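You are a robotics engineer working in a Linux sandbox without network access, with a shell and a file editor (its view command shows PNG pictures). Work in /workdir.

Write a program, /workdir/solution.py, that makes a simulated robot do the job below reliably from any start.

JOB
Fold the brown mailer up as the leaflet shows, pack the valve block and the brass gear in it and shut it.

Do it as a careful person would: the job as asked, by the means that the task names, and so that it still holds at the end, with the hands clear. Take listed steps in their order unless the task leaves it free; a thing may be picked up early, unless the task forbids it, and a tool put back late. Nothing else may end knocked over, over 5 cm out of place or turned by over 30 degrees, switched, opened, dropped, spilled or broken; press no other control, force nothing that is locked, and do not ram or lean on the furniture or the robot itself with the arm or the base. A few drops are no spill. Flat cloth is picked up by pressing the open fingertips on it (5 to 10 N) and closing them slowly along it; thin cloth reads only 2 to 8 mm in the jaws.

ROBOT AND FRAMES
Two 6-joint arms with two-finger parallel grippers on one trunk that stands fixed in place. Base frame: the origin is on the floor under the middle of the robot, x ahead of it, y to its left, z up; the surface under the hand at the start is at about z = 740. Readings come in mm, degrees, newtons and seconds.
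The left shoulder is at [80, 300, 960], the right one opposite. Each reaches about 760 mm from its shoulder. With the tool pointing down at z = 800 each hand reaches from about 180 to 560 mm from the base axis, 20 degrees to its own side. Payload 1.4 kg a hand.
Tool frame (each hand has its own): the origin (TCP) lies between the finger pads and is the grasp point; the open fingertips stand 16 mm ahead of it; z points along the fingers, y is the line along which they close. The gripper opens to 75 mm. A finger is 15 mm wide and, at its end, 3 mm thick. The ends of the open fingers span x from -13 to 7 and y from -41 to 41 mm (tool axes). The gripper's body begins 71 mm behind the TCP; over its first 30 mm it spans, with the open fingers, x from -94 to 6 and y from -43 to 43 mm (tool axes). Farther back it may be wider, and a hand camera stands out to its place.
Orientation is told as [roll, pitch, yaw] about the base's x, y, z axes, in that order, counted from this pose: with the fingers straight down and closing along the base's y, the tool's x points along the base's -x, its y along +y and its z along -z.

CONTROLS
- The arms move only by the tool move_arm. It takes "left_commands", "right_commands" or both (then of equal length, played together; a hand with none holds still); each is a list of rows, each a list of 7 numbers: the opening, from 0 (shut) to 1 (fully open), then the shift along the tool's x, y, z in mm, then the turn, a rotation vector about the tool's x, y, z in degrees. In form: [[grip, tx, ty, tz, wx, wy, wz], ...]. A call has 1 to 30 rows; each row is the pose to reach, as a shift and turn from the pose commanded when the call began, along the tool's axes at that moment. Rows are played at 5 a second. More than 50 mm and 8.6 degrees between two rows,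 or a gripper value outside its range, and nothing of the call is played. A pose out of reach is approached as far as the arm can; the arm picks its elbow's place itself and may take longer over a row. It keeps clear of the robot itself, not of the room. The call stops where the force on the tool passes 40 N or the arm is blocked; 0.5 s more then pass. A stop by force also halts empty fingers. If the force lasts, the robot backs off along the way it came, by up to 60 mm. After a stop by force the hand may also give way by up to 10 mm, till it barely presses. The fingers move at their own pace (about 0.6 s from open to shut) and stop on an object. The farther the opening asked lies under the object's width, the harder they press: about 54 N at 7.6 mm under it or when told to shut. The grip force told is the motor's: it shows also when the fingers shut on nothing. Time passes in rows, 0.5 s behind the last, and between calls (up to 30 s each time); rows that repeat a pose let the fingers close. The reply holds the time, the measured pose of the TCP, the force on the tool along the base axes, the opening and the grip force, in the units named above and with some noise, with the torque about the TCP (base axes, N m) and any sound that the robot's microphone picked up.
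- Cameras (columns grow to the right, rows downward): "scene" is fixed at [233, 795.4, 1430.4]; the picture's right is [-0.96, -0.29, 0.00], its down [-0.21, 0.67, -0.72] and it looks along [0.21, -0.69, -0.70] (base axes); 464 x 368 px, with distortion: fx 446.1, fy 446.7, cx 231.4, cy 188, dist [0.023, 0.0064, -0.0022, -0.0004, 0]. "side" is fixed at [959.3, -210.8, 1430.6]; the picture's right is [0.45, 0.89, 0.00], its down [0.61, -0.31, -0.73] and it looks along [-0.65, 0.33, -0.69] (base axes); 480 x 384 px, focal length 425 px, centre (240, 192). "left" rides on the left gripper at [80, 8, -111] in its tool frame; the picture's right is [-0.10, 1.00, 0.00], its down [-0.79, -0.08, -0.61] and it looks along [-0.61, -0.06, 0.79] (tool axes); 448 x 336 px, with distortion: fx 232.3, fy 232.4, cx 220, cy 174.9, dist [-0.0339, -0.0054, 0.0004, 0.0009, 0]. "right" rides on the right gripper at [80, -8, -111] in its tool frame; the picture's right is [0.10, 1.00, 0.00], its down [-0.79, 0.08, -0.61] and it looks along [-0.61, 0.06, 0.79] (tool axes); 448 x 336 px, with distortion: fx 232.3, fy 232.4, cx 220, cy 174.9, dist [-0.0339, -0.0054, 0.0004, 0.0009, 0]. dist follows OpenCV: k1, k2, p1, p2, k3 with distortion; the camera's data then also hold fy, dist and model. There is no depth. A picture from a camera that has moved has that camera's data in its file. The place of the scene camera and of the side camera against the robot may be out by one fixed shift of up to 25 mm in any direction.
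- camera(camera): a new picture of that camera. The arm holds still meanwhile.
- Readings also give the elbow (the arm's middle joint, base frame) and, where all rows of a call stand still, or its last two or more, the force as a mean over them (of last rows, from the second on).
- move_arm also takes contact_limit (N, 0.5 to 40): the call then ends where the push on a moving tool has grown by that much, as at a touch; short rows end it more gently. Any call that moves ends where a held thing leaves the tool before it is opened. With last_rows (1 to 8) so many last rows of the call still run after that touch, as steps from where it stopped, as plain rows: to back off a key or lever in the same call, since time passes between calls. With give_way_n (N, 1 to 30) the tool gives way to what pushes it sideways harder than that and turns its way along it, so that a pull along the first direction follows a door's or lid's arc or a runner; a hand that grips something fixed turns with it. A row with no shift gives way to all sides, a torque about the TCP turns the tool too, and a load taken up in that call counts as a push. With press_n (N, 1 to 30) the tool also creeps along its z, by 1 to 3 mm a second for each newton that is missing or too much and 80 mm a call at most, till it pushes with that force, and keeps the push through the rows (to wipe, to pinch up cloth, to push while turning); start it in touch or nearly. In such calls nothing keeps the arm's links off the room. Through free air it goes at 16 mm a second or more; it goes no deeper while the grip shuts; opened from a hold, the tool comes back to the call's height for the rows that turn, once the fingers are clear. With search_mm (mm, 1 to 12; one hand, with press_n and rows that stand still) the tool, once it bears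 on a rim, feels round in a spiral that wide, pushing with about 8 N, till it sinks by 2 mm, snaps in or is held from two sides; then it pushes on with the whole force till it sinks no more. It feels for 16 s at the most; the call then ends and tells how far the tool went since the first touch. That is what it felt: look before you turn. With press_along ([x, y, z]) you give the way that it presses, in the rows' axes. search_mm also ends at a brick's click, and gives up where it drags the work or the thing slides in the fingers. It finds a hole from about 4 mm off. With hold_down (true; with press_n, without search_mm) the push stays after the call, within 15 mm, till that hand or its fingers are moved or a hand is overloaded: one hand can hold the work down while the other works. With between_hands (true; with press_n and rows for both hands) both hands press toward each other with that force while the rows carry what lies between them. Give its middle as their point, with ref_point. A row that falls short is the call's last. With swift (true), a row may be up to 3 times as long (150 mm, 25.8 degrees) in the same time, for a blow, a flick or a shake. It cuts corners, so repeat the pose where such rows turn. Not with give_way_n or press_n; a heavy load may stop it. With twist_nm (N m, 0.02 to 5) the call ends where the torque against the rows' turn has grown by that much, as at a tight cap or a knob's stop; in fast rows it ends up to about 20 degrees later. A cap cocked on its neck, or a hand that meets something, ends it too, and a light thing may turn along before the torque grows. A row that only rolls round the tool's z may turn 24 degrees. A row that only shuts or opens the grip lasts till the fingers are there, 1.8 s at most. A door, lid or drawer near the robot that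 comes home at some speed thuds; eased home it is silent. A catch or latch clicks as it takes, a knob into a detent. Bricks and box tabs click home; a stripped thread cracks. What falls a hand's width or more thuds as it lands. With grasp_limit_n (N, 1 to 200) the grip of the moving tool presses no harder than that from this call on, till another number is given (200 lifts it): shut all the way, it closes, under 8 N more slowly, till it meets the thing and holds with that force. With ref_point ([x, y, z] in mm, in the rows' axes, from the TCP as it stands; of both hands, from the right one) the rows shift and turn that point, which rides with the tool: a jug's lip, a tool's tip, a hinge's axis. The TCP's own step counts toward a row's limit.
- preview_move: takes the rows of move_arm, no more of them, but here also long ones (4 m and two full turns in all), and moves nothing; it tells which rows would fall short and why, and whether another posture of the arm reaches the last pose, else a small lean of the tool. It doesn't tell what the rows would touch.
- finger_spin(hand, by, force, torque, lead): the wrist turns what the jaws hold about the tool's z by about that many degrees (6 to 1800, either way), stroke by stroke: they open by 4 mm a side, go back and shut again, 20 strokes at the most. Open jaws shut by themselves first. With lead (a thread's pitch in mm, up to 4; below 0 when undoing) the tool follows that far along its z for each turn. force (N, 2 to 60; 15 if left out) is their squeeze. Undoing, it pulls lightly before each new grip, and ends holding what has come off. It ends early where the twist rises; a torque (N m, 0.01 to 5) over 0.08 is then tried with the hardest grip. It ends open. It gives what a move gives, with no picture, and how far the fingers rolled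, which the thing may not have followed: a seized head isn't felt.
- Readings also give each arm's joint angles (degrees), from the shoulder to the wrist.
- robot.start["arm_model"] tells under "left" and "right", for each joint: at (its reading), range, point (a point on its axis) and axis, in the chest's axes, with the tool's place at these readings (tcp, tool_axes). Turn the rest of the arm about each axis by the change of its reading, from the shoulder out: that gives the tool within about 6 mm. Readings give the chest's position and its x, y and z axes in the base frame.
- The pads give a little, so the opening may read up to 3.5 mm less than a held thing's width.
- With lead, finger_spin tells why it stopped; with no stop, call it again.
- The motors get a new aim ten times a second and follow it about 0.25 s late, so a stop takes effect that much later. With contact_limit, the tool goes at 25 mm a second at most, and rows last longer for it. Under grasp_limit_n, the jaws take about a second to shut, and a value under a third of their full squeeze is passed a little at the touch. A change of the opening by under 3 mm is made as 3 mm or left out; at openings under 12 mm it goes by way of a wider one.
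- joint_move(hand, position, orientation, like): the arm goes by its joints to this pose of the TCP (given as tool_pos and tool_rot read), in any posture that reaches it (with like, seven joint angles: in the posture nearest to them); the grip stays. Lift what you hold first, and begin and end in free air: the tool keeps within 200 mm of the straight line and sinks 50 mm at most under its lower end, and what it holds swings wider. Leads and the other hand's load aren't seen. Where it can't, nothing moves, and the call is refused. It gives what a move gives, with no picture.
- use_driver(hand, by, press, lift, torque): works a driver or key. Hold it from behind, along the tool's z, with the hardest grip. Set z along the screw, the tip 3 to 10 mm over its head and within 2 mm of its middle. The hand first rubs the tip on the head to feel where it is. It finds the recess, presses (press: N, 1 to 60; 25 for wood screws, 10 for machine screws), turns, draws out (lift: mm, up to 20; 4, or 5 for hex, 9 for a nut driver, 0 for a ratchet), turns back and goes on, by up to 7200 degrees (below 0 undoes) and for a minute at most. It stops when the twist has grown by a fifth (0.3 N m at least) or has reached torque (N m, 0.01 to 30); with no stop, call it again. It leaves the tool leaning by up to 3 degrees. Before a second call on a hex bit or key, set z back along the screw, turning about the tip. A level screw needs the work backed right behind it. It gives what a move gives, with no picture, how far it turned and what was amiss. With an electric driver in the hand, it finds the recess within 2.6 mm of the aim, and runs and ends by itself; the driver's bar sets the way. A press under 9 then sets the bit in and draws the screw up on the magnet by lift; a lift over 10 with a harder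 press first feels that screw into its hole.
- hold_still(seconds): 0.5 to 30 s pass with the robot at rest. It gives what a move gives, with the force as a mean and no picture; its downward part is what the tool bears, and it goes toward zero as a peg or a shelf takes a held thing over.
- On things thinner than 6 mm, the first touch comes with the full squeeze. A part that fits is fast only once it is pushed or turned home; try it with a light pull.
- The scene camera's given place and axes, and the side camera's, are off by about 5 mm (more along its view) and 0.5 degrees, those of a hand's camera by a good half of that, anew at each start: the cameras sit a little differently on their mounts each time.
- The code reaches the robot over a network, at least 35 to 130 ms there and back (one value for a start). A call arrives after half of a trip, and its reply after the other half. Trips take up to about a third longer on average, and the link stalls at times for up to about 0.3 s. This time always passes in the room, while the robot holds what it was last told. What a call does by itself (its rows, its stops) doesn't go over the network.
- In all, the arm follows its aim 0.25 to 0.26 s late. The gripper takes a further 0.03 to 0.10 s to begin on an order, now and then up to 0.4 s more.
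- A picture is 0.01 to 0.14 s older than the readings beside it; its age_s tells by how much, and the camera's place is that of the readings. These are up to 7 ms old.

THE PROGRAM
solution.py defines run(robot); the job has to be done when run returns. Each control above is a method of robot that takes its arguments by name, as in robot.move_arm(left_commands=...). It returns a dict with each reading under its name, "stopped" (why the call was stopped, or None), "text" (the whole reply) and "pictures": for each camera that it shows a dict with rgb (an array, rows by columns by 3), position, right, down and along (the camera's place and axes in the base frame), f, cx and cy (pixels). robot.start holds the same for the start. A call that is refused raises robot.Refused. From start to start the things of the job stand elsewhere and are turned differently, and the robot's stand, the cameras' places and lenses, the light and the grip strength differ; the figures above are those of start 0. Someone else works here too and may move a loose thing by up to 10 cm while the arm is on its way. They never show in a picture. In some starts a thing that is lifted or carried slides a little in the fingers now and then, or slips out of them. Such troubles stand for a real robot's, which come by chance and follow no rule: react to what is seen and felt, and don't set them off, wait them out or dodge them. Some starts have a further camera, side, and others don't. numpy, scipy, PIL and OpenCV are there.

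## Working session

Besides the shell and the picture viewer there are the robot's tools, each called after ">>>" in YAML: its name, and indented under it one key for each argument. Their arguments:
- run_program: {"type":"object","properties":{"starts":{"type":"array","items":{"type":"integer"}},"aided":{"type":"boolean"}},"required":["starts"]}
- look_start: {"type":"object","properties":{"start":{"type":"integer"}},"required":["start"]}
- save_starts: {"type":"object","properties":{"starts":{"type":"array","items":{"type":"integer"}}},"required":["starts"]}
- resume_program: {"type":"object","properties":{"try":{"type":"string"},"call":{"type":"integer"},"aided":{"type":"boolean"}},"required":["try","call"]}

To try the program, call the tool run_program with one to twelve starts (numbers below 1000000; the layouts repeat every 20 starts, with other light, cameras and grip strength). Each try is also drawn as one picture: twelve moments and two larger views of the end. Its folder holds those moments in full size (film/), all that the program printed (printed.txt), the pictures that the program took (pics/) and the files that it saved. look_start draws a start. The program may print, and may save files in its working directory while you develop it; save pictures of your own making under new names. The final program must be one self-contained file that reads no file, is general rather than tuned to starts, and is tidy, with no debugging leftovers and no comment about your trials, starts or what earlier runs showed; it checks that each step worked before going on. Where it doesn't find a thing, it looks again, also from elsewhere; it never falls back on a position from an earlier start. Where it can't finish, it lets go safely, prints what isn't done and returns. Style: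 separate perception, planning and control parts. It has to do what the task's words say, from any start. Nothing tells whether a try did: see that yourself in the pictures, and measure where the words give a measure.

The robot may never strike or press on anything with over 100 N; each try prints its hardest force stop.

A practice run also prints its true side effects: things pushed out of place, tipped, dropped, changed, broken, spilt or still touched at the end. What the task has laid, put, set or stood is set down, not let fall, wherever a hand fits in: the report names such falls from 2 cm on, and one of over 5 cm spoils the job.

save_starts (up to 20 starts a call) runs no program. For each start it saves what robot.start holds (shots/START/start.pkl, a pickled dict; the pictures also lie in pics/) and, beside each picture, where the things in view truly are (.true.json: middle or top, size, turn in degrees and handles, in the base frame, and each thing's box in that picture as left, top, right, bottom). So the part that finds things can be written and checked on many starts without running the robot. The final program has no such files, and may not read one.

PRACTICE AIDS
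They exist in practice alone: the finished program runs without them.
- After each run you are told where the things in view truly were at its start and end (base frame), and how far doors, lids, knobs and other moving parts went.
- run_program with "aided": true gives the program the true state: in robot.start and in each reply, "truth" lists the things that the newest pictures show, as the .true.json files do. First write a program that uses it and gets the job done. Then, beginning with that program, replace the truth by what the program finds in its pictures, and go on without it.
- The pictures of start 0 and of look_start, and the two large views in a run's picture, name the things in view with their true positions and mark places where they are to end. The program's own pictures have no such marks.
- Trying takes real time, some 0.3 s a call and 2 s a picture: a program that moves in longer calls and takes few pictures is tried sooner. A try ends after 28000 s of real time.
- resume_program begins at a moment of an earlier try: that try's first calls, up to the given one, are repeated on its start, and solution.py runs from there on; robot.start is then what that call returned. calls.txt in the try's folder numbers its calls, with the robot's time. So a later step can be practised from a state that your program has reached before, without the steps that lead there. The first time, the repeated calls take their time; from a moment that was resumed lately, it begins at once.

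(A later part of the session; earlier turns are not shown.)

View /workdir/pics/m42.png

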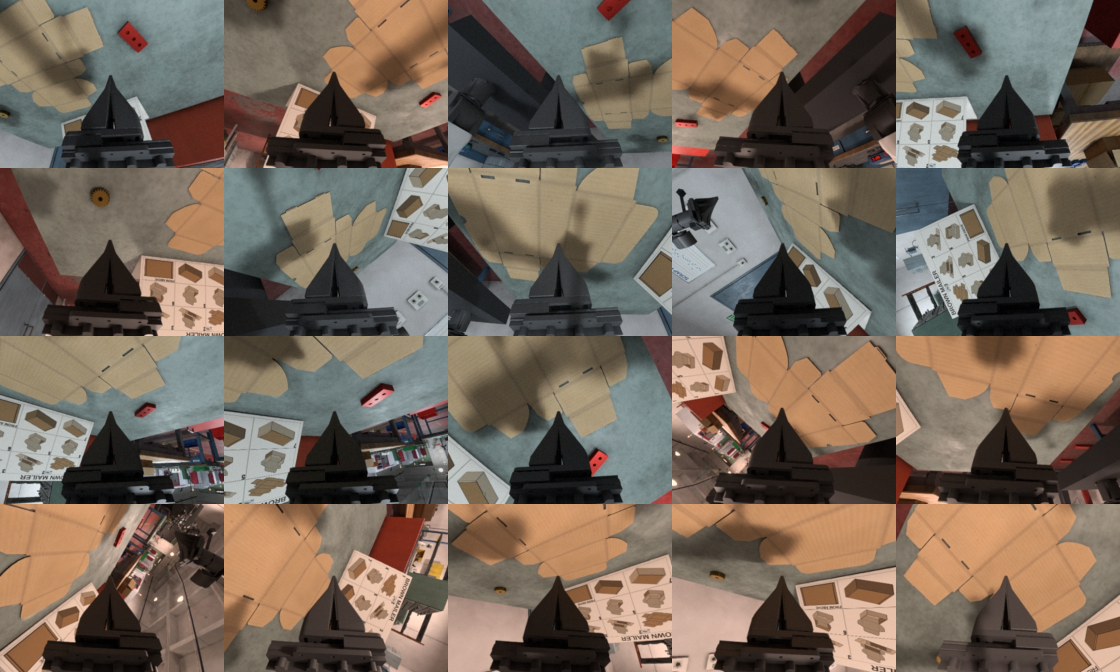

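```bash
cd /workdir && wc -l src/*.py && cat src/c_perception.py | sed -n 1,330p
```

```text
  112 src/a_geometry.py
  213 src/b_models.py
  426 src/c_perception.py
  457 src/d_planning.py
  501 src/e_control.py
  415 src/f_job.py
 2124 total
# ======================================================================
# Perception
# ======================================================================


CARD_COLOUR = np.array([0.12, 0.25])  # logarithms of red over green and of green over blue


class View:
    """A picture, where its camera stood, and which of its pixels the robot hides."""

    def __init__(self, picture, hand, joints):
        self.hand, self.joints = hand, joints
        self.rgb = picture["rgb"]
        axes = np.c_[picture["right"], picture["down"], picture["along"]]
        self.reported = self.pose = pose(picture["position"], nearest_rotation(axes))
        self.focal = np.array([picture["f"], picture.get("fy", picture["f"])])
        self.centre = np.array([picture["cx"], picture["cy"]])
        self.dist = np.array(picture.get("dist", np.zeros(5)), float)
        logs = np.log(self.rgb.astype(np.float32) + 6)
        self.light, self.colour = logs.mean(2), -np.diff(logs, axis=2)
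        self.hidden = np.zeros(self.light.shape, np.uint8)
        self.balance(CARD_COLOUR)

    def balance(self, card):
        """Takes out the camera's colour cast, given how it shows the card."""
        self.tint = self.colour - np.float32(card)
        self.cardness = np.clip(1 - np.linalg.norm(self.tint, axis=2) / 0.15, -1, 1)

    def project(self, points, at=None):
        """Pixels and depths of points of the base frame."""
        local = apply(inverse(self.pose if at is None else at), points)
        depth = local[..., 2]
        x, y = np.moveaxis(local[..., :2] / np.maximum(depth, 1.0)[..., None], -1, 0)
        k1, k2, p1, p2, k3 = self.dist
        r = np.minimum(x * x + y * y, 2.5)
        gain = 1 + r * (k1 + r * (k2 + r * k3))
        bent = np.stack([x * gain + 2 * p1 * x * y + p2 * (r + 2 * x * x),
                         y * gain + 2 * p2 * x * y + p1 * (r + 2 * y * y)], -1)
        return bent * self.focal + self.centre, depth

    def on_level(self, pixels, height):
        """The points at a height that these pixels show; NaN where they look too high."""
        lens = np.array([[self.focal[0], 0, self.centre[0]], [0, self.focal[1], self.centre[1]], [0, 0, 1]])
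        flat = cv2.undistortPoints(np.reshape(pixels, (-1, 1, 2)).astype(float), lens, self.dist)[:, 0]
        rays = unit(np.c_[flat, np.ones(len(flat))] @ self.pose[:3, :3].T)
        return self.pose[:3, 3] + rays * (height - self.pose[2, 3]) / np.where(rays[:, 2:] < -0.2, rays[:, 2:], np.nan)

    def hide(self, parts, margin):
        """Marks the pixels that these convex bodies cover."""
        covered = np.zeros_like(self.hidden)
        for part in parts:
            pixels, depth = self.project(part)
            if (depth > 5).sum() >= 3:
                hull = cv2.convexHull(np.clip(pixels[depth > 5], -3000, 3000).astype(np.int32))
                cv2.fillConvexPoly(covered, hull, 1)
        self.hidden |= cv2.dilate(covered, np.ones((2 * margin + 1,) * 2, np.uint8))

    def sample(self, image, pixels):
        """Values of an image at pixels, and whether these can be seen."""
        maps = np.clip(pixels, -99, 9999).astype(np.float32).reshape(-1, pixels.shape[-2], 2)
        values = cv2.remap(image, maps, None, cv2.INTER_LINEAR, borderMode=cv2.BORDER_REPLICATE)
        seen = cv2.remap(self.hidden, maps, None, cv2.INTER_NEAREST, borderValue=1) == 0
        return values.reshape(pixels.shape[:-1] + image.shape[2:]), seen.reshape(pixels.shape[:-1])


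EDGE_STEP = 4.0


def _edge_samples():
    """Points along the panels' borders: panel, point and outward direction in the flat blank."""
    panels, points, outward = [], [], []
    for index, outline in enumerate(OUTLINES.values()):
        following = np.roll(outline, -1, 0)
        normal = np.sign(np.cross(outline, following).sum(0)[2]) * Z
        for a, b in zip(outline, following):
            count = int(np.linalg.norm(b - a) // EDGE_STEP)
            panels += [index] * count
            points += [a + (b - a) * (k + 0.5) / count for k in range(count)]
            outward += [np.cross(unit(b - a), normal)] * count
    return np.array(panels), np.array(points), np.array(outward)


def _panel_map():
    """The flat blank at a pixel to the mm: each panel's number, counted from one."""
    labels = np.zeros((2 * MAP_MIDDLE,) * 2, np.uint8)
    for index, outline in enumerate(OUTLINES.values()):
        cv2.fillPoly(labels, [np.round(outline[:, 1::-1] + MAP_MIDDLE).astype(np.int32)], index + 1)
    return labels


def panel_at(points):
    """The number of the panel at points of the flat blank, or -1."""
    cells = np.clip(points[..., :2] + MAP_MIDDLE + 0.5, 0, 2 * MAP_MIDDLE - 1).astype(int)
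    return PANEL_MAP[cells[..., 0], cells[..., 1]].astype(int) - 1


CUT_EDGE = 0.9  # how far to either side of its middle the card's cut edge shows
MAP_MIDDLE = 300
PANEL_MAP = _panel_map()
EDGE_PANEL, EDGE_POINT, EDGE_OUTWARD = _edge_samples()
ON_RIM_OF_BLANK = np.all([panel_at(EDGE_POINT + reach * EDGE_OUTWARD) < 0 for reach in (2, 5, 8)], 0)


def first_hits(poses, origin, rays):
    """Which panel each ray meets first (-1: none), and after how many mm."""
    rots, places = poses[:, :3, :3], poses[:, :3, 3]
    origins, rays = (origin - places)[:, None] @ rots, rays @ rots
    lengths = (CARD / 2 - origins[..., 2]) / np.where(np.abs(rays[..., 2]) < 1e-6, 1e-6, rays[..., 2])
    met = panel_at(origins + lengths[..., None] * rays) == np.arange(len(poses))[:, None]
    lengths = np.where(met & (lengths > 0), lengths, np.inf)
    return np.where(met.any(0), lengths.argmin(0), -1), lengths.min(0)


def edge_points(poses):
    """The points along the panels' borders, in the base frame."""
    return np.einsum("nij,nj->ni", poses[EDGE_PANEL, :3, :3], EDGE_POINT) + poses[EDGE_PANEL, :3, 3]


def find_steps(view, image, pixels, normals, reach, either_way=False):
    """How far along each normal the image drops most steeply, and by how much (0 where that is not seen)."""
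    steps = np.arange(-reach - 3, reach + 3.01, 0.5)
    line = pixels[:, None] + steps[:, None] * normals[:, None]
    across = normals[:, None, ::-1] * (1, -1)
    profiles, seen = view.sample(image, np.array([line + k * across for k in (-1.5, 0, 1.5)]))
    kernel = np.array([1, 1, 0.7, 0, -0.7, -1, -1]) / 2.7 if either_way else np.array([1, 1, 1, 1, 0.7, 0, -0.7, -1, -1, -1, -1]) / 4.7
    drop = cv2.filter2D(profiles.mean(0), -1, kernel[None])
    drop = np.abs(drop) if either_way else drop
    drop[cv2.erode(seen[1].astype(np.uint8), np.ones((1, 11), np.uint8)) == 0] = 0
    best = np.clip(np.argmax(drop * np.exp(-0.35 * (steps / reach) ** 2) * (np.abs(steps) <= reach), 1), 1, len(steps) - 2)
    before, peak, after = (drop[np.arange(len(best)), best + k] for k in (-1, 0, 1))
    offsets = steps[best] + 0.5 * np.clip(0.5 * (before - after) / np.minimum(before - 2 * peak + after, -1e-9), -1, 1)
    return offsets, peak * ((before > 0) & (after > 0) & (peak > 0.97 * np.maximum(before, after)) & (np.abs(steps[best]) <= reach))


class Edges:
    """The borders of the mailer's panels that a view should show; free ones stand against the background."""

    def __init__(self, view, poses):
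        rots, eye = poses[EDGE_PANEL, :3, :3], view.pose[:3, 3]
        points, faces = edge_points(poses), rots[:, :, 2]
        outward = np.einsum("nij,nj->ni", rots, EDGE_OUTWARD)
        distance, along = np.linalg.norm(points - eye, axis=1), np.cross(faces, outward)
        across = unit(np.cross(points - eye, along))
        across *= np.sign((across * outward).sum(1))[:, None]
        border = points + CUT_EDGE * across * np.abs((across * faces).sum(1))[:, None]
        (pixels, ahead, aside), depth = view.project(border + np.array([0 * along, along, across]))
        index = np.flatnonzero((depth[0] > 30) & view.sample(view.light, pixels)[1])
        probes = np.array([points - outward, points + 5 * across])[:, index]
        (_, behind), (to_point, to_behind) = (a.reshape(2, -1) for a in first_hits(poses, eye, unit(probes.reshape(-1, 3) - eye)))
        gap = to_behind - distance[index]
        even = (gap < 8) & (np.abs((poses[behind, :3, 2] * faces[index]).sum(1)) > cos(20))
        shown = (to_point > distance[index] - 4) & (gap > -10) & ~even
        self.view, self.index, self.free = view, index[shown], behind[shown] < 0
        self.pixels, tangents = pixels[self.index], (ahead - pixels)[self.index]
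        self.length = EDGE_STEP * np.linalg.norm(tangents, axis=1)
        self.normals = unit(tangents)[:, ::-1] * (1, -1)
        self.normals *= np.sign(((aside - pixels)[self.index] * self.normals).sum(1))[:, None]

    def steps(self, reach):
        """How many pixels outward the picture shows each border, and how clearly (0 to 1)."""
        in_colour, colour = find_steps(self.view, self.view.cardness, self.pixels, self.normals, reach)
        in_light, light = find_steps(self.view, self.view.light, self.pixels, self.normals, reach, either_way=True)
        return np.where(self.free, in_colour, in_light), np.clip(np.where(self.free, colour / 0.7, light / 0.08) - 0.3, 0, 1)


CELL = 4.0
GROUND = np.stack(np.meshgrid(np.arange(-200, 900, CELL), np.arange(-650, 650, CELL), [TABLE], indexing="ij"), -1)[:, :, 0]


def mosaic(views, layer):
    """One layer of the pictures, laid out on the table's plane, and where any picture shows it."""
    total, weights = 0, np.zeros(GROUND.shape[:2] + (1,))
    for view in views:
        pixels, depth = view.project(GROUND)
        values, seen = view.sample(getattr(view, layer), pixels)
        steepness = unit(view.pose[:3, 3] - GROUND)[..., 2]
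        weight = (seen * (depth > 30) * (steepness > 0.25) * steepness ** 4)[..., None]
        total, weights = total + weight * values.reshape(*weight.shape[:2], -1), weights + weight
    return (total / (weights + 1e-9)).astype(np.float32), weights[..., 0] > 0


def find_blank(views):
    """The frame of the flat blank, roughly, and how well its shape fits there (1 at best)."""
    ground = mosaic(views, "cardness")[0][..., 0]
    half = int(340 / CELL)
    around = np.stack(np.meshgrid(*[np.arange(-half, half + 1) * CELL] * 2, [0], indexing="ij"), -1)[:, :, 0]
    best = (-1, None)
    for yaw in range(-180, 180, 3):
        inside = (panel_at(around @ turn(Z, yaw)) >= 0).astype(np.float32)
        ring = cv2.dilate(inside, np.ones((15, 15), np.uint8)) - inside
        _, fit, _, (column, row) = cv2.minMaxLoc(cv2.matchTemplate(ground, inside / inside.sum() - ring / ring.sum(), cv2.TM_CCORR))
        if fit > best[0]:
            best = fit, on_table(*GROUND[row + half, column + half, :2], yaw, TABLE)
    return best[1], best[0] / 2


def card_colour(views, frame):
    """The colour in which these pictures show the middle of the flat blank."""
    spots = apply(frame, [(u, v, CARD) for u in range(-80, 220, 12) for v in range(-60, 61, 12)])
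    samples = [view.sample(view.colour, view.project(spots)[0]) for view in views]
    colours = np.vstack([values[seen] for values, seen in samples])
    return np.median(colours, 0) if len(colours) else CARD_COLOUR


class Table:
    """Where the table's top is free, as the pictures around the flat blank show it."""

    def __init__(self, views, frame):
        tint, seen = mosaic(views, "tint")
        card = (panel_at(apply(inverse(frame), GROUND)) >= 0).astype(np.uint8)
        ring = cv2.dilate(card, np.ones((21, 21), np.uint8)) > cv2.dilate(card, np.ones((7, 7), np.uint8))
        self.tint = np.median(tint[ring & seen], 0)
        top = cv2.medianBlur((self.shows_top(tint, 0.06) & seen).astype(np.uint8), 5)
        x, y = GROUND[:, 0, 0], GROUND[0, :, 1]
        middle = np.searchsorted(x, frame[0, 3])
        self.near = float(np.median(x[middle - np.argmin(top[middle::-1, np.abs(y) < 400], 0)])) + CELL
        far = x[middle + np.argmin(top[middle:, np.abs(y) < 150], 0)] - CELL / 2
        self.far = float(max(np.percentile(far, 25), GROUND[card > 0, 0].max()))
        wide = top[(x > self.near + 20) & (x < self.far - 20)].mean(0) > 0.3
        self.sides = float(y[wide].min()), float(y[wide].max())

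    def shows_top(self, tint, tolerance):
        """Whether tints are those of the table, of the card or of a blend of both."""
        share = np.clip(tint @ self.tint / (self.tint @ self.tint), -0.1, 1.1)
        return np.linalg.norm(tint - share[..., None] * self.tint, axis=-1) < tolerance

    def bears(self, point, margin):
        return point[0] > self.near + margin and self.sides[0] + margin < point[1] < self.sides[1] - margin


def _coloured(view, item, least):
    return (cv2.GaussianBlur(view.tint, (0, 0), 0.7) @ np.float32(item.hue) > least) & (view.hidden == 0)


def share_in_box(view, item, frame):
    """How much of an item's top a view from above shows between the walls of the box."""
    spots = np.stack(np.meshgrid(np.arange(-54, 55), np.arange(-88, 89), [CARD + ITEM_HEIGHT]), -1)[:, :, 0]
    shown, seen = view.sample(_coloured(view, item, 1.8).astype(np.uint8), view.project(apply(frame, spots))[0])
    top = cv2.contourArea(cv2.convexHull(item.corners[:, :2].astype(np.float32)))
    return cv2.medianBlur(shown * seen, 5).sum() / top


def _overlap(view, item, frame, hull):
    """Shared over joint area of a blob's hull and the item's silhouette."""
    shape = cv2.convexHull(view.project(apply(frame, item.corners))[0].astype(np.float32))
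    shared = cv2.intersectConvexConvex(shape, hull)[0]
    return shared / (cv2.contourArea(shape) + cv2.contourArea(hull) - shared)


def find_item(view, item, table):
    """The item's frame, or None, and how well its shape fits there (1 at best)."""
    coloured = _coloured(view, item, 1)
    glaring = (view.rgb[..., :2].min(2) > 240) & (view.cardness < 0.3) & (view.hidden == 0)
    count, labels = cv2.connectedComponents(cv2.morphologyEx((coloured | glaring).astype(np.uint8), cv2.MORPH_CLOSE, np.ones((3, 3))))
    best = None, 0.0
    for label in np.flatnonzero(np.bincount(labels[coloured], minlength=count)[1:] > 25) + 1:
        blob = (labels == label).astype(np.uint8)
        hull = cv2.convexHull(cv2.findNonZero(blob)).astype(np.float32)
        spots = view.on_level(hull, TABLE + ITEM_HEIGHT / 2)
        if not np.isfinite(spots).all() or np.ptp(spots, axis=0).max() > 4 * item.radius or cv2.contourArea(hull) < 20:
            continue
        around = (cv2.dilate(blob, np.ones((15, 15))) > cv2.dilate(blob, np.ones((7, 7)))) & (view.hidden == 0)
        m = cv2.moments(spots[:, :2].astype(np.float32))
        start = np.array([m["m10"] / m["m00"], m["m01"] / m["m00"], np.degrees(np.arctan2(2 * m["mu11"], m["mu20"] - m["mu02"])) / 2])
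        if table.shows_top(view.tint[around], 0.1).sum() <= 0.6 * around.sum() or not table.bears(start, 5):
            continue
        fit = minimize(lambda x: -_overlap(view, item, on_table(*x, TABLE), hull), start, method="Nelder-Mead",
                       options=dict(initial_simplex=start + np.vstack([np.zeros(3), 3 * np.eye(3)]), xatol=0.3, fatol=0.005))
        if -fit.fun > best[1]:
            best = on_table(*fit.x, TABLE), -fit.fun
    return best


class Sighting:
    """The pose of a hand's camera against the flat blank, fitted to the blank's outline."""

    def __init__(self, view, frame):
        self.view = view
        points = apply(frame, EDGE_POINT[ON_RIM_OF_BLANK])
        outward = EDGE_OUTWARD[ON_RIM_OF_BLANK] @ frame[:3, :3].T
        camera = view.pose
        for reach in (40, 30, 20, 12, 8, 5, 4, 4):
            pixels, depth = view.project(points, camera)
            along = unit(view.project(points + np.cross(Z, outward), camera)[0] - pixels)
            normals = along[:, ::-1] * (1, -1)
            normals *= np.sign(((view.project(points + outward, camera)[0] - pixels) * normals).sum(1))[:, None]
            thickness = np.abs(((view.project(points + Z * CUT_EDGE, camera)[0] - pixels) * normals).sum(1))
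            offsets, heights = find_steps(view, view.cardness, pixels, normals, reach)
            found = (heights > 0.6) & (depth > 30)
            targets = pixels + normals * (offsets - thickness)[:, None]

            def misses(x):
                moved = view.project(points[found], camera @ small_motion(x))[0]
                return ((moved - targets[found]) * normals[found]).sum(1)

            for _ in range(4):
                miss = misses(np.zeros(6))
                jac = np.array([(misses(0.01 * e) - miss) / 0.01 for e in np.eye(6)]).T
                weighted = jac.T / (1 + (6 * miss / reach) ** 2)
                information = weighted @ jac + np.diag([1, 1, 1, 10, 10, 10]) * reach ** 2 / 500
                camera = camera @ small_motion(-np.linalg.solve(information, weighted @ miss))
        self.camera = inverse(frame) @ camera
        self.support = int((np.abs(miss) < 1).sum())
        self.good = self.support > 70 and self.support > 0.7 * len(miss)
        spread = np.linalg.inv(information) + np.diag([0.5, 0.5, 0.5, 0.15, 0.15, 0.15]) ** 2
        self.weight = np.linalg.cholesky(np.linalg.inv(spread)).T


def calibrate(calibrations, frame, sightings):
    """Both arms' calibrations and the blank's frame that agree best with the sightings, and those that agree."""
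    size = len(Calibration.USUAL)
    known = {}

    def calibration(x, hand):
        errors = x[size * HANDS.index(hand):][:size]
        key = hand, errors.tobytes()
        if key not in known:
            fitted = Calibration(calibrations[hand].model, errors.copy())
            known[key] = fitted, {s: fitted.camera(s.view.joints, s.view.reported) for s in sightings if s.view.hand == hand}
        return known[key]

    def misses(x):
        cameras, lying = {**calibration(x, "left")[1], **calibration(x, "right")[1]}, on_table(*x[-3:], TABLE)
        return np.array([s.weight @ motion_vector(inverse(lying @ s.camera) @ cameras[s]) for s in sightings])

    usual = np.r_[Calibration.USUAL, Calibration.USUAL, frame[:2, 3], yaw_of(frame)]
    spread = np.r_[Calibration.SPREAD, Calibration.SPREAD, 100, 100, 100]
    x, trust = usual, np.ones(len(sightings))
    for tolerance in (12, 6, 4, 4):
```

```bash
cd /workdir && sed -n 1,260p src/f_job.py
```

```text
# ======================================================================
# The job: each step is tried, looked at, and tried again if need be
# ======================================================================

ITEMS = (BLOCK, GEAR)


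class Unfinished(Exception):
    """A step could not be done."""


class Job(Worker):

    def __init__(self, body):
        super().__init__(body)
        self.expected, self.expected_frame = {}, None
        self.bent = set()  # creases that have been worked on
        self.views = []  # the newest pictures
        self.items = {}  # name -> frame where the item was last seen
        self.brought = set()  # items that have been carried to the box

    @property
    def angles(self):
        return self.mailer.angles

    # ---- looking

    def look_from(self, hands, posts):
        views = []
        for way in posts:
            self.post(hands, way, way)
            views += [self.body.look(hand) for hand in hands]
        self.rest(*hands)
        return views

    def survey(self):
        """Finds the flat blank, calibrates both arms against it and measures the table."""
        for _ in range(3):
            self.rest(*HANDS)
            views = self.look_from(HANDS, LOOKOUTS + SEARCH[:1])
            for hand in HANDS:
                views += self.look_from([hand], SURVEY)
            frame, fit = find_blank(views)
            if fit < 0.3:
                continue
            for hand in HANDS:
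                self.body[hand].card_colour = card_colour([view for view in views if view.hand == hand], frame)
            for view in views:
                view.balance(self.body[view.hand].card_colour)
            sightings = [sighting for sighting in (Sighting(view, frame) for view in views) if sighting.good]
            if len(sightings) < 10:
                continue
            calibrations, frame, sightings = calibrate({hand: self.body[hand].calibration for hand in HANDS}, frame, sightings)
            if min(sum(s.view.hand == hand for s in sightings) for hand in HANDS) < 5:
                continue
            for hand in HANDS:
                self.body[hand].calibration = calibrations[hand]
            for view in views:
                view.pose = calibrations[view.hand].camera(view.joints, view.reported)
            self.body.table, self.mailer, self.views = Table(views, frame), Mailer(frame), views
            return
        raise Unfinished("the flat mailer was not found")

    def expect(self, angles):
        self.expected.update(angles)
        self.bent.update(angles)

    def see(self):
        """Looks at the mailer with the free hands; if it is not as expected, with both hands and from all round."""
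        for widely, enough in ((False, 0.4), (True, 0.33), (True, 0.25)):
            with self.recovering("looking at the mailer"):
                if widely:
                    self.free_hands()
                self.views = self.look_from(self.idle, LOOKOUTS + SEARCH if widely else LOOKOUTS)
                seen, agreement = self.recognise(widely)
                if agreement > enough:
                    self.mailer, self.expected, self.expected_frame = seen, {}, None
                    return
        raise Unfinished("the mailer was lost from sight")

    def recognise(self, widely):
        """The mailer as the newest pictures show it, and how well they agree with that."""
        tracker = Tracker(self.views)
        hoped = Mailer(self.mailer.frame if self.expected_frame is None else self.expected_frame, {**self.angles, **self.expected})
        guesses, loose = [hoped, self.mailer], list(self.expected)
        if not self.holds:
            guesses += [Mailer(guess.frame, guess.angles, True) for guess in guesses if 12 < guess.angles["back"] < 65]
        spread = {name: 6.0 if name in self.bent else 1.0 for name in CREASES}
        if widely:
            guesses = [tracker.fit(guesses + [tracker.relocated(hoped)], loose, spread)]
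            loose = [name for name in CREASES if name in self.bent]
        seen = tracker.fit(guesses, loose, spread)
        return seen, tracker.agreement(seen)

    # ---- trying

    @contextmanager
    def recovering(self, what):
        """A trouble ends what is being done; it is told, and the hands draw back."""
        try:
            yield
        except Trouble as trouble:
            print(f"{what}: {trouble}")
            self.back_off()

    def attempt(self, what, done, act, tries=3, passable=None):
        """Acts and looks till a step is done; when the tries are used up, a passable result will do."""
        for _ in range(tries):
            with self.recovering(what):
                if self.mailer.tipped:
                    self.hold("right", HOLD_TO_RIGHT)
                elif done():
                    return
                else:
                    act()
                self.rest(*self.idle)
            self.see()
        if not (passable or done)():
            raise Unfinished(what)

    def fold(self, what, crease, act, good, passable, tries=3):
        """Works on a crease till it rests beyond an angle."""
        self.attempt(what, lambda: self.angles[crease] > good, act, tries, lambda: self.angles[crease] > passable)

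    # ---- items

    def best_sight(self, item, views):
        raised = [outline for outline in self.mailer.outlines().values() if outline[:, 2].max() > TABLE + 20]
        for view in views:
            view.hide(raised, 2)
        return max((find_item(view, item, self.body.table) for view in views), key=lambda found: found[1], default=(None, 0))

    def search(self, item):
        """Where an item lies, roughly."""
        for posts in ([], SEARCH[:2], SEARCH[2:] + LOOKOUTS):
            if posts:
                self.views = self.look_from(HANDS, posts)
            frame, fit = self.best_sight(item, self.views)
            if fit > 0.7:
                return frame
        if fit < 0.3:
            raise Trouble(f"the {item.name} was not found")
        return frame

    def approach(self, item):
        """Brings a hand over an item and looks at it from there; tells how to take it."""
        frame = self.items.pop(item.name, None)
        frame, self.views = self.search(item) if frame is None else frame, []
        hand, skip = "left" if frame[1, 3] > 0 else "right", 0
        for _ in range(5):
            options = (grasp for grasp in grasps(hand, item, frame) if grasp.reachable(self.body[hand].model, self.body.table))
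            grasp = next(options, None)
            if grasp is None:
                raise Trouble(f"the {item.name} is out of reach")
            hover = withdrawn(grasp._replace(tilt=grasp.tilt - 15 * skip).way(OPENING), HOVER)
            self.body.move(hand, hover, hover, **BRISK)
            seen, fit = self.best_sight(item, [self.body.look(hand)])
            if seen is not None and fit > 0.4:
                moved = inverse(frame) @ seen
                turned, frame = 0 if item.round else wrap(yaw_of(moved), 180), seen
                if fit > 0.72 and not skip and np.linalg.norm(moved[:2, 3]) < 15 and abs(turned) < 8:
                    return grasp._replace(frame=on_table(*seen[:2, 3], yaw_of(grasp.frame) + turned, TABLE))
            elif skip:
                break
            skip = int(fit <= 0.4)
        raise Trouble(f"the {item.name} is not where it was")

    def reach_for(self, item):
        """Brings the open fingers down on either side of an item, making sure on the way that it is still there."""
        grasp = self.approach(item)
        hand, way = grasp.hand, grasp.way(min(item.width + 28, OPENING))
        for stage, pace in ((withdrawn(way, 35), dict(step=25)), (way, dict(step=6, contact_limit=18))):
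            self.body.move(hand, stage, stage, **pace)
            seen, fit = self.best_sight(item, [self.body.look(hand)])
            if fit > 0.5 and np.linalg.norm((seen - grasp.frame)[:2, 3]) > 8:
                raise Trouble(f"the {item.name} has been moved")
        if self.body[hand].lag[2] < -7:
            raise Trouble(f"a finger came down on the {item.name}")
        return grasp

    def set_aside(self, item, grasp, goal):
        arm, table = self.body[grasp.hand].model, self.body.table
        options = (grasp._replace(frame=frame) for frame in parking_places(grasp.hand, item, table, self.mailer.frame, goal))
        parking = next((option for option in options if option.reachable(arm, table)), None)
        if parking is None:
            raise Trouble(f"there is no room for the {item.name}")
        self.put_aside(item, grasp, parking)
        self.rest(grasp.hand)

    def make_room(self):
        """Items that lie where the blank or the hands will pass are set aside."""
        surveyed, goal = self.views, on_table(np.mean(span_for_back(self.body.table)), 0, 0, TABLE)
        for item in ITEMS:
            self.views = surveyed
            for _ in range(6):
                with self.recovering(f"setting the {item.name} aside"):
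                    frame = self.items[item.name] = self.search(item)
                    if out_of_the_way(item, frame, self.mailer.frame, goal):
                        break
                    self.set_aside(item, self.reach_for(item), goal)
                self.views = []
            else:
                raise Unfinished(f"the {item.name} could not be set aside")

    def look_into_box(self, hand):
        self.travel(hand, *OVER_BOX, OVER_BOX[-1])
        view = self.body.look(hand)
        self.travel(hand, OVER_BOX[0])
        self.rest(hand)
        return view

    def pack(self, item):
        def act():
            self.centre()
            grasp = self.reach_for(item)
            if grasp.tilt == PACKING_TILT and not grasp.lean:
                self.brought.add(item.name)
                self.put_in(item, grasp)
            else:
                self.set_aside(item, grasp, self.mailer.frame)

        def done():
            hands = sorted(HANDS, key=lambda hand: -SIDE[hand] * item.spot[1])
            shares = (share_in_box(self.look_into_box(hand), item, self.mailer.frame) for hand in hands)
            return item.name in self.brought and any(share > 0.2 for share in shares)

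        self.attempt(f"packing the {item.name}", done, act, 6)

    # ---- folding

    def centre(self, span=WORK_SPAN):
        """Slides the mailer in front of the robot, squared to it; not for a trifle if it is held or its lid is in the way."""
        def within(leeway):
            frame = self.mailer.frame
            off = np.abs([frame[0, 3] - np.mean(span), frame[1, 3], yaw_of(frame)])
            return (off < leeway * np.array([np.ptp(span) / 2, 15, 2.5])).all()

        def act():
            self.free_hands()
            yaw = yaw_of(self.mailer.frame)
            self.expected_frame = on_table(np.mean(span), 0, yaw - np.clip(yaw, -45, 45), TABLE)
            if self.angles["front"] > 65:
                self.slide_box("left", self.expected_frame)
            else:
                self.slide_blank(self.expected_frame)

        def done():
            return within(3 if self.angles["lid"] > 15 else 2 if self.holds else 1)

        self.attempt("sliding the mailer into reach", done, act, 7, lambda: within(2))

    def start_back_wall(self):
        """Raises the back wall, with the lid on it, far enough that a finger can get under the lid."""
        def act():
            self.centre(span_for_back(self.body.table))
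            self.hold("right", HOLD_FOR_BACK)
            if self.angles["back"] > 15:
                self.expect({"back": 40, "lid": 0})
                self.push_lid("left", 90)
            elif self.angles["left back ear"] > 20:
```

```bash
cd /workdir && sed -n 330,430p src/c_perception.py && sed -n 260,420p src/f_job.py
```

```text
    for tolerance in (12, 6, 4, 4):
        x = least_squares(lambda x: np.r_[(misses(x) * trust[:, None]).ravel(), (x - usual) / spread], x, x_scale=spread, max_nfev=3).x
        trust = 1 / np.hypot(1, (np.linalg.norm(misses(x), axis=1) / tolerance) ** 2)
    return ({hand: calibration(x, hand)[0] for hand in HANDS}, on_table(*x[-3:], TABLE),
            [s for s, share in zip(sightings, trust) if share > 0.5])


class Tracker:
    """Fits the mailer's place and crease angles to pictures."""

    def __init__(self, views):
        self.views = views

    def cover(self, poses):
        """Pixels of card less pixels of anything else, within the silhouette."""
        corners = np.vstack([apply(m, outline) for m, outline in zip(poses, OUTLINES.values())])
        ends, total = np.cumsum([len(outline) for outline in OUTLINES.values()]), 0.0
        for view in self.views:
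            shape = np.zeros_like(view.hidden)
            for polygon in np.split(np.clip(view.project(corners)[0] * 8, -3e4, 3e4).astype(np.int32), ends[:-1]):
                cv2.fillPoly(shape, [polygon], 1, shift=3)
            total += view.cardness[shape > view.hidden].sum()
        return float(total)

    def evidence(self, poses):
        """For each panel, the pixels of border that should show, and how many of these do."""
        due, shown = np.zeros((2, len(poses)))
        for view in self.views:
            edges = Edges(view, poses)
            if len(edges.index):
                due += np.bincount(EDGE_PANEL[edges.index], edges.length, len(poses))
                shown += np.bincount(EDGE_PANEL[edges.index], edges.length * edges.steps(1.5)[1], len(poses))
        return due, shown

    def score(self, mailer):
        poses = mailer.stacked()
        due, shown = self.evidence(poses)
        return 0.12 * self.cover(poses) + shown.sum() - 0.45 * due.sum()

    def relocated(self, mailer):
        """The mailer at that place of a wide grid where the silhouette fits best."""
        trials = (mailer.moved((u, v, 0)) for u, v in product(range(-120, 121, 40), repeat=2))
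        return max(trials, key=lambda trial: self.cover(trial.stacked()))

    def shifted(self, mailer, steps):
        """Climbs to the place nearby where the silhouette fits best."""
        best = self.cover(mailer.stacked())
        for step in steps:
            for _ in range(10):
                trials = [mailer.moved(step * sign * axis * (1, 1, 0.4)) for axis in np.eye(3) for sign in (1, -1)]
                covers = [self.cover(trial.stacked()) for trial in trials]
                if max(covers) <= best:
                    break
                best, mailer = max(covers), trials[int(np.argmax(covers))]
        return mailer

    def scanned(self, mailer, crease):
        """The mailer with that angle of one crease which fits best."""
        angles = np.r_[mailer.angles[crease], np.arange(-64 if "ear" in crease else -8, 136, 4)]
        return max((mailer.folded({crease: angle}) for angle in angles),
                   key=lambda trial: self.score(trial) - 0.1 * abs(trial.angles[crease] - mailer.angles[crease]))

    def refined(self, mailer, spread):
        """Least squares on the panels' borders; spread tells how far each crease may give."""
        stiffness, moved = 1 / np.r_[20, 20, 10, [spread[name] for name in CREASES]] ** 2, 0
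        for reach in (6, 4, 3, 2.5, 2.5):
            poses = mailer.stacked()
            points = edge_points(poses)
            nudged = np.array([edge_points(mailer.moved(0.1 * change).stacked()) for change in np.eye(len(stiffness))])
            information, pull = np.diag(stiffness), -stiffness * moved
            for view in self.views:
                edges = Edges(view, poses)
                if len(edges.index):
                    offsets, clarity = edges.steps(reach)
                    jac = ((view.project(nudged[:, edges.index])[0] - view.project(points[edges.index])[0]) * edges.normals).sum(2) / 0.1
                    weights = clarity ** 2 * np.where(edges.free, 1, 0.5) * edges.length / (1 + (3 * offsets / reach) ** 2) / 10
                    information, pull = information + (jac * weights) @ jac.T, pull + (jac * weights) @ offsets
            change = np.linalg.solve(information, pull)
            mailer, moved = mailer.moved(change), moved + change
        return mailer

    def fit(self, guesses, loose, spread):
        """The best fit from several guesses; the loose creases may stand at any angle."""
        fits = []
        for mailer in guesses:
            mailer = self.shifted(mailer, (12, 4))
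            for _ in range(2):
                for crease in loose:
                    mailer = self.scanned(mailer, crease)
                mailer = self.refined(mailer, {**spread, **dict.fromkeys(loose, 20)})
            fits.append(mailer)
        return max(fits, key=self.score)

    def agreement(self, mailer):
        """The share of the mailer's borders that shows where it should."""
        due, shown = self.evidence(mailer.stacked())
        return shown.sum() / (due.sum() + 100)
            elif self.angles["left back ear"] > 20:
                self.expect({"back": 22, "left back ear": min(self.angles["left back ear"], 60)})
                self.lift_by_ear("left")
            else:
                self.expect({"left back ear": 27})
                self.lift_edge("left", BACK_EAR, 58)

        self.fold("raising the back wall", "back", act, 35, 28, 10)

    def raise_front_wall(self):
        def act():
            self.centre(span_for_front(self.body.table))
            self.hold("right", HOLD_FOR_FRONT)
            if self.angles["front"] > 18:
                self.expect({"front": 90, "left front ear": -38, "right front ear": -38})
                self.push_front_wall("left")
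            else:
                self.expect({"front": 30})
                self.lift_edge("left", FRONT, 55)

        self.fold("raising the front wall", "front", act, 76, 68, 10)

    def finish_back_wall(self):
        """An ear that is bent far in meets the side wall soon after the back wall has passed upright."""
        def act():
            self.centre(span_for_lid(self.body.table))
            self.hold("right", HOLD_OUTSIDE)
            self.expect({"back": 55, "lid": 0})
            self.push_lid("left", 118 if self.angles["left back ear"] < 37 else 98)

        self.fold("raising the back wall", "back", act, 44, 38)

    def fold_ears(self, hand):
        def act(wall):
            self.centre()
            self.hold(OTHER[hand], HOLD_ASIDE)
            self.expect({f"{hand} {wall} ear": 88, wall: self.angles[wall] - 12})
            self.fold_ear(hand, wall)

        for wall in ("back", "front"):
            self.fold(f"folding the {hand} {wall} ear in", f"{hand} {wall} ear", lambda: act(wall), 68, 55, 4)

    def square_front_wall(self):
        def act():
            self.centre()
            self.hold("left", HOLD_ASIDE)
            self.expect({"front": 90})
            self.nudge_front_wall("right")

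        self.fold("standing the front wall upright", "front", act, 85, 80)

    def lock_side(self, hand):
        """The left side is rolled while the right hand holds the back wall up; the left side then serves to hold the box."""
        parts = [f"{hand} {part}" for part in SIDE_PARTS]

        def rolled():
            outer, rim, inner = (self.angles[part] for part in parts)
            return outer > 80 and rim + inner > 150

        def lift():
            if hand == "left":
                self.hold("right", HOLD_ASIDE)
            self.expect(dict(zip(parts, (10, 10))))
            self.lift_edge(hand, SIDE_WALL, 48)

        def roll():
            if hand == "left":
                self.free_hands()
                self.hold_back_wall("right")
            self.raise_side(hand)
            if hand == "left":
                self.turn_back_wall("right", 90)
            self.roll_side(hand)

        def act():
            self.centre()
            if hand == "right":
                self.hold_side("left")
            if self.mailer.height(f"{hand} inner") < 22:
                return lift()
            self.expect({**dict.fromkeys(parts, 90), "back": 90})
            if rolled():
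                self.travel(hand, on_rim(34, 70), on_rim(34, 6))
            else:
                roll()
            for _ in range(2):
                self.seat_side(hand)
                if self.body.clicked:
                    break
            self.travel(hand, on_rim(24, 70))
            self.free_hands()

        self.body.clicked = False
        self.attempt(f"locking the {hand} side", lambda: rolled() and self.body.clicked, act, 6, rolled)

    def fold_wing_in(self, hand):
        def act():
            self.centre()
            self.free_hands()
            self.hold_front_wall(OTHER[hand])
            self.expect({f"{hand} wing": 90})
            self.fold_wing(hand)
            self.rest(hand)
            self.free_hands()

        self.fold(f"folding the {hand} wing", f"{hand} wing", act, 80, 72, 4)

    def shut(self):
        def act():
            self.centre()
            if self.angles["lid"] > 15:
                self.expect({"lid": 90, "tuck": 88})
                self.shut_lid("left")
            elif self.angles["tuck"] > 42:
                self.expect({"lid": 26, "tuck": 82})
                self.crease_lid("left")
            else:
                self.expect({"lid": 0, "tuck": 55})
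                self.bend_tuck("left")

        self.fold("shutting the lid", "lid", act, 84, 84, 8)

    def steps(self):
        """What has to be done, in its order."""
        return [("finding the mailer", self.survey),
                ("making room", self.make_room),
                ("back wall", self.start_back_wall),
                ("front wall", self.raise_front_wall),
                ("back wall upright", self.finish_back_wall),
                ("left ears", lambda: self.fold_ears("left")),
                ("right ears", lambda: self.fold_ears("right")),
                ("front wall upright", self.square_front_wall),
                ("left side", lambda: self.lock_side("left")),
                ("right side", lambda: self.lock_side("right")),
                ("gear", lambda: self.pack(GEAR)),
                ("valve block", lambda: self.pack(BLOCK)),
                ("left wing", lambda: self.fold_wing_in("left")),
                ("right wing", lambda: self.fold_wing_in("right")),
                ("lid", self.shut)]


def run(robot):
    job = Job(Body(robot))
    steps = job.steps()
    try:
        while steps:
            steps[0][1]()
            with job.recovering("letting go"):
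                job.free_hands()
            steps.pop(0)
    except (Unfinished, Trouble) as trouble:
        print(f"Stopped at: {trouble}. Not done: {', '.join(name for name, _ in steps)}.")
        try:
            job.back_off()
        except Trouble as further:
            print(f"The hands could not be drawn back: {further}")
```

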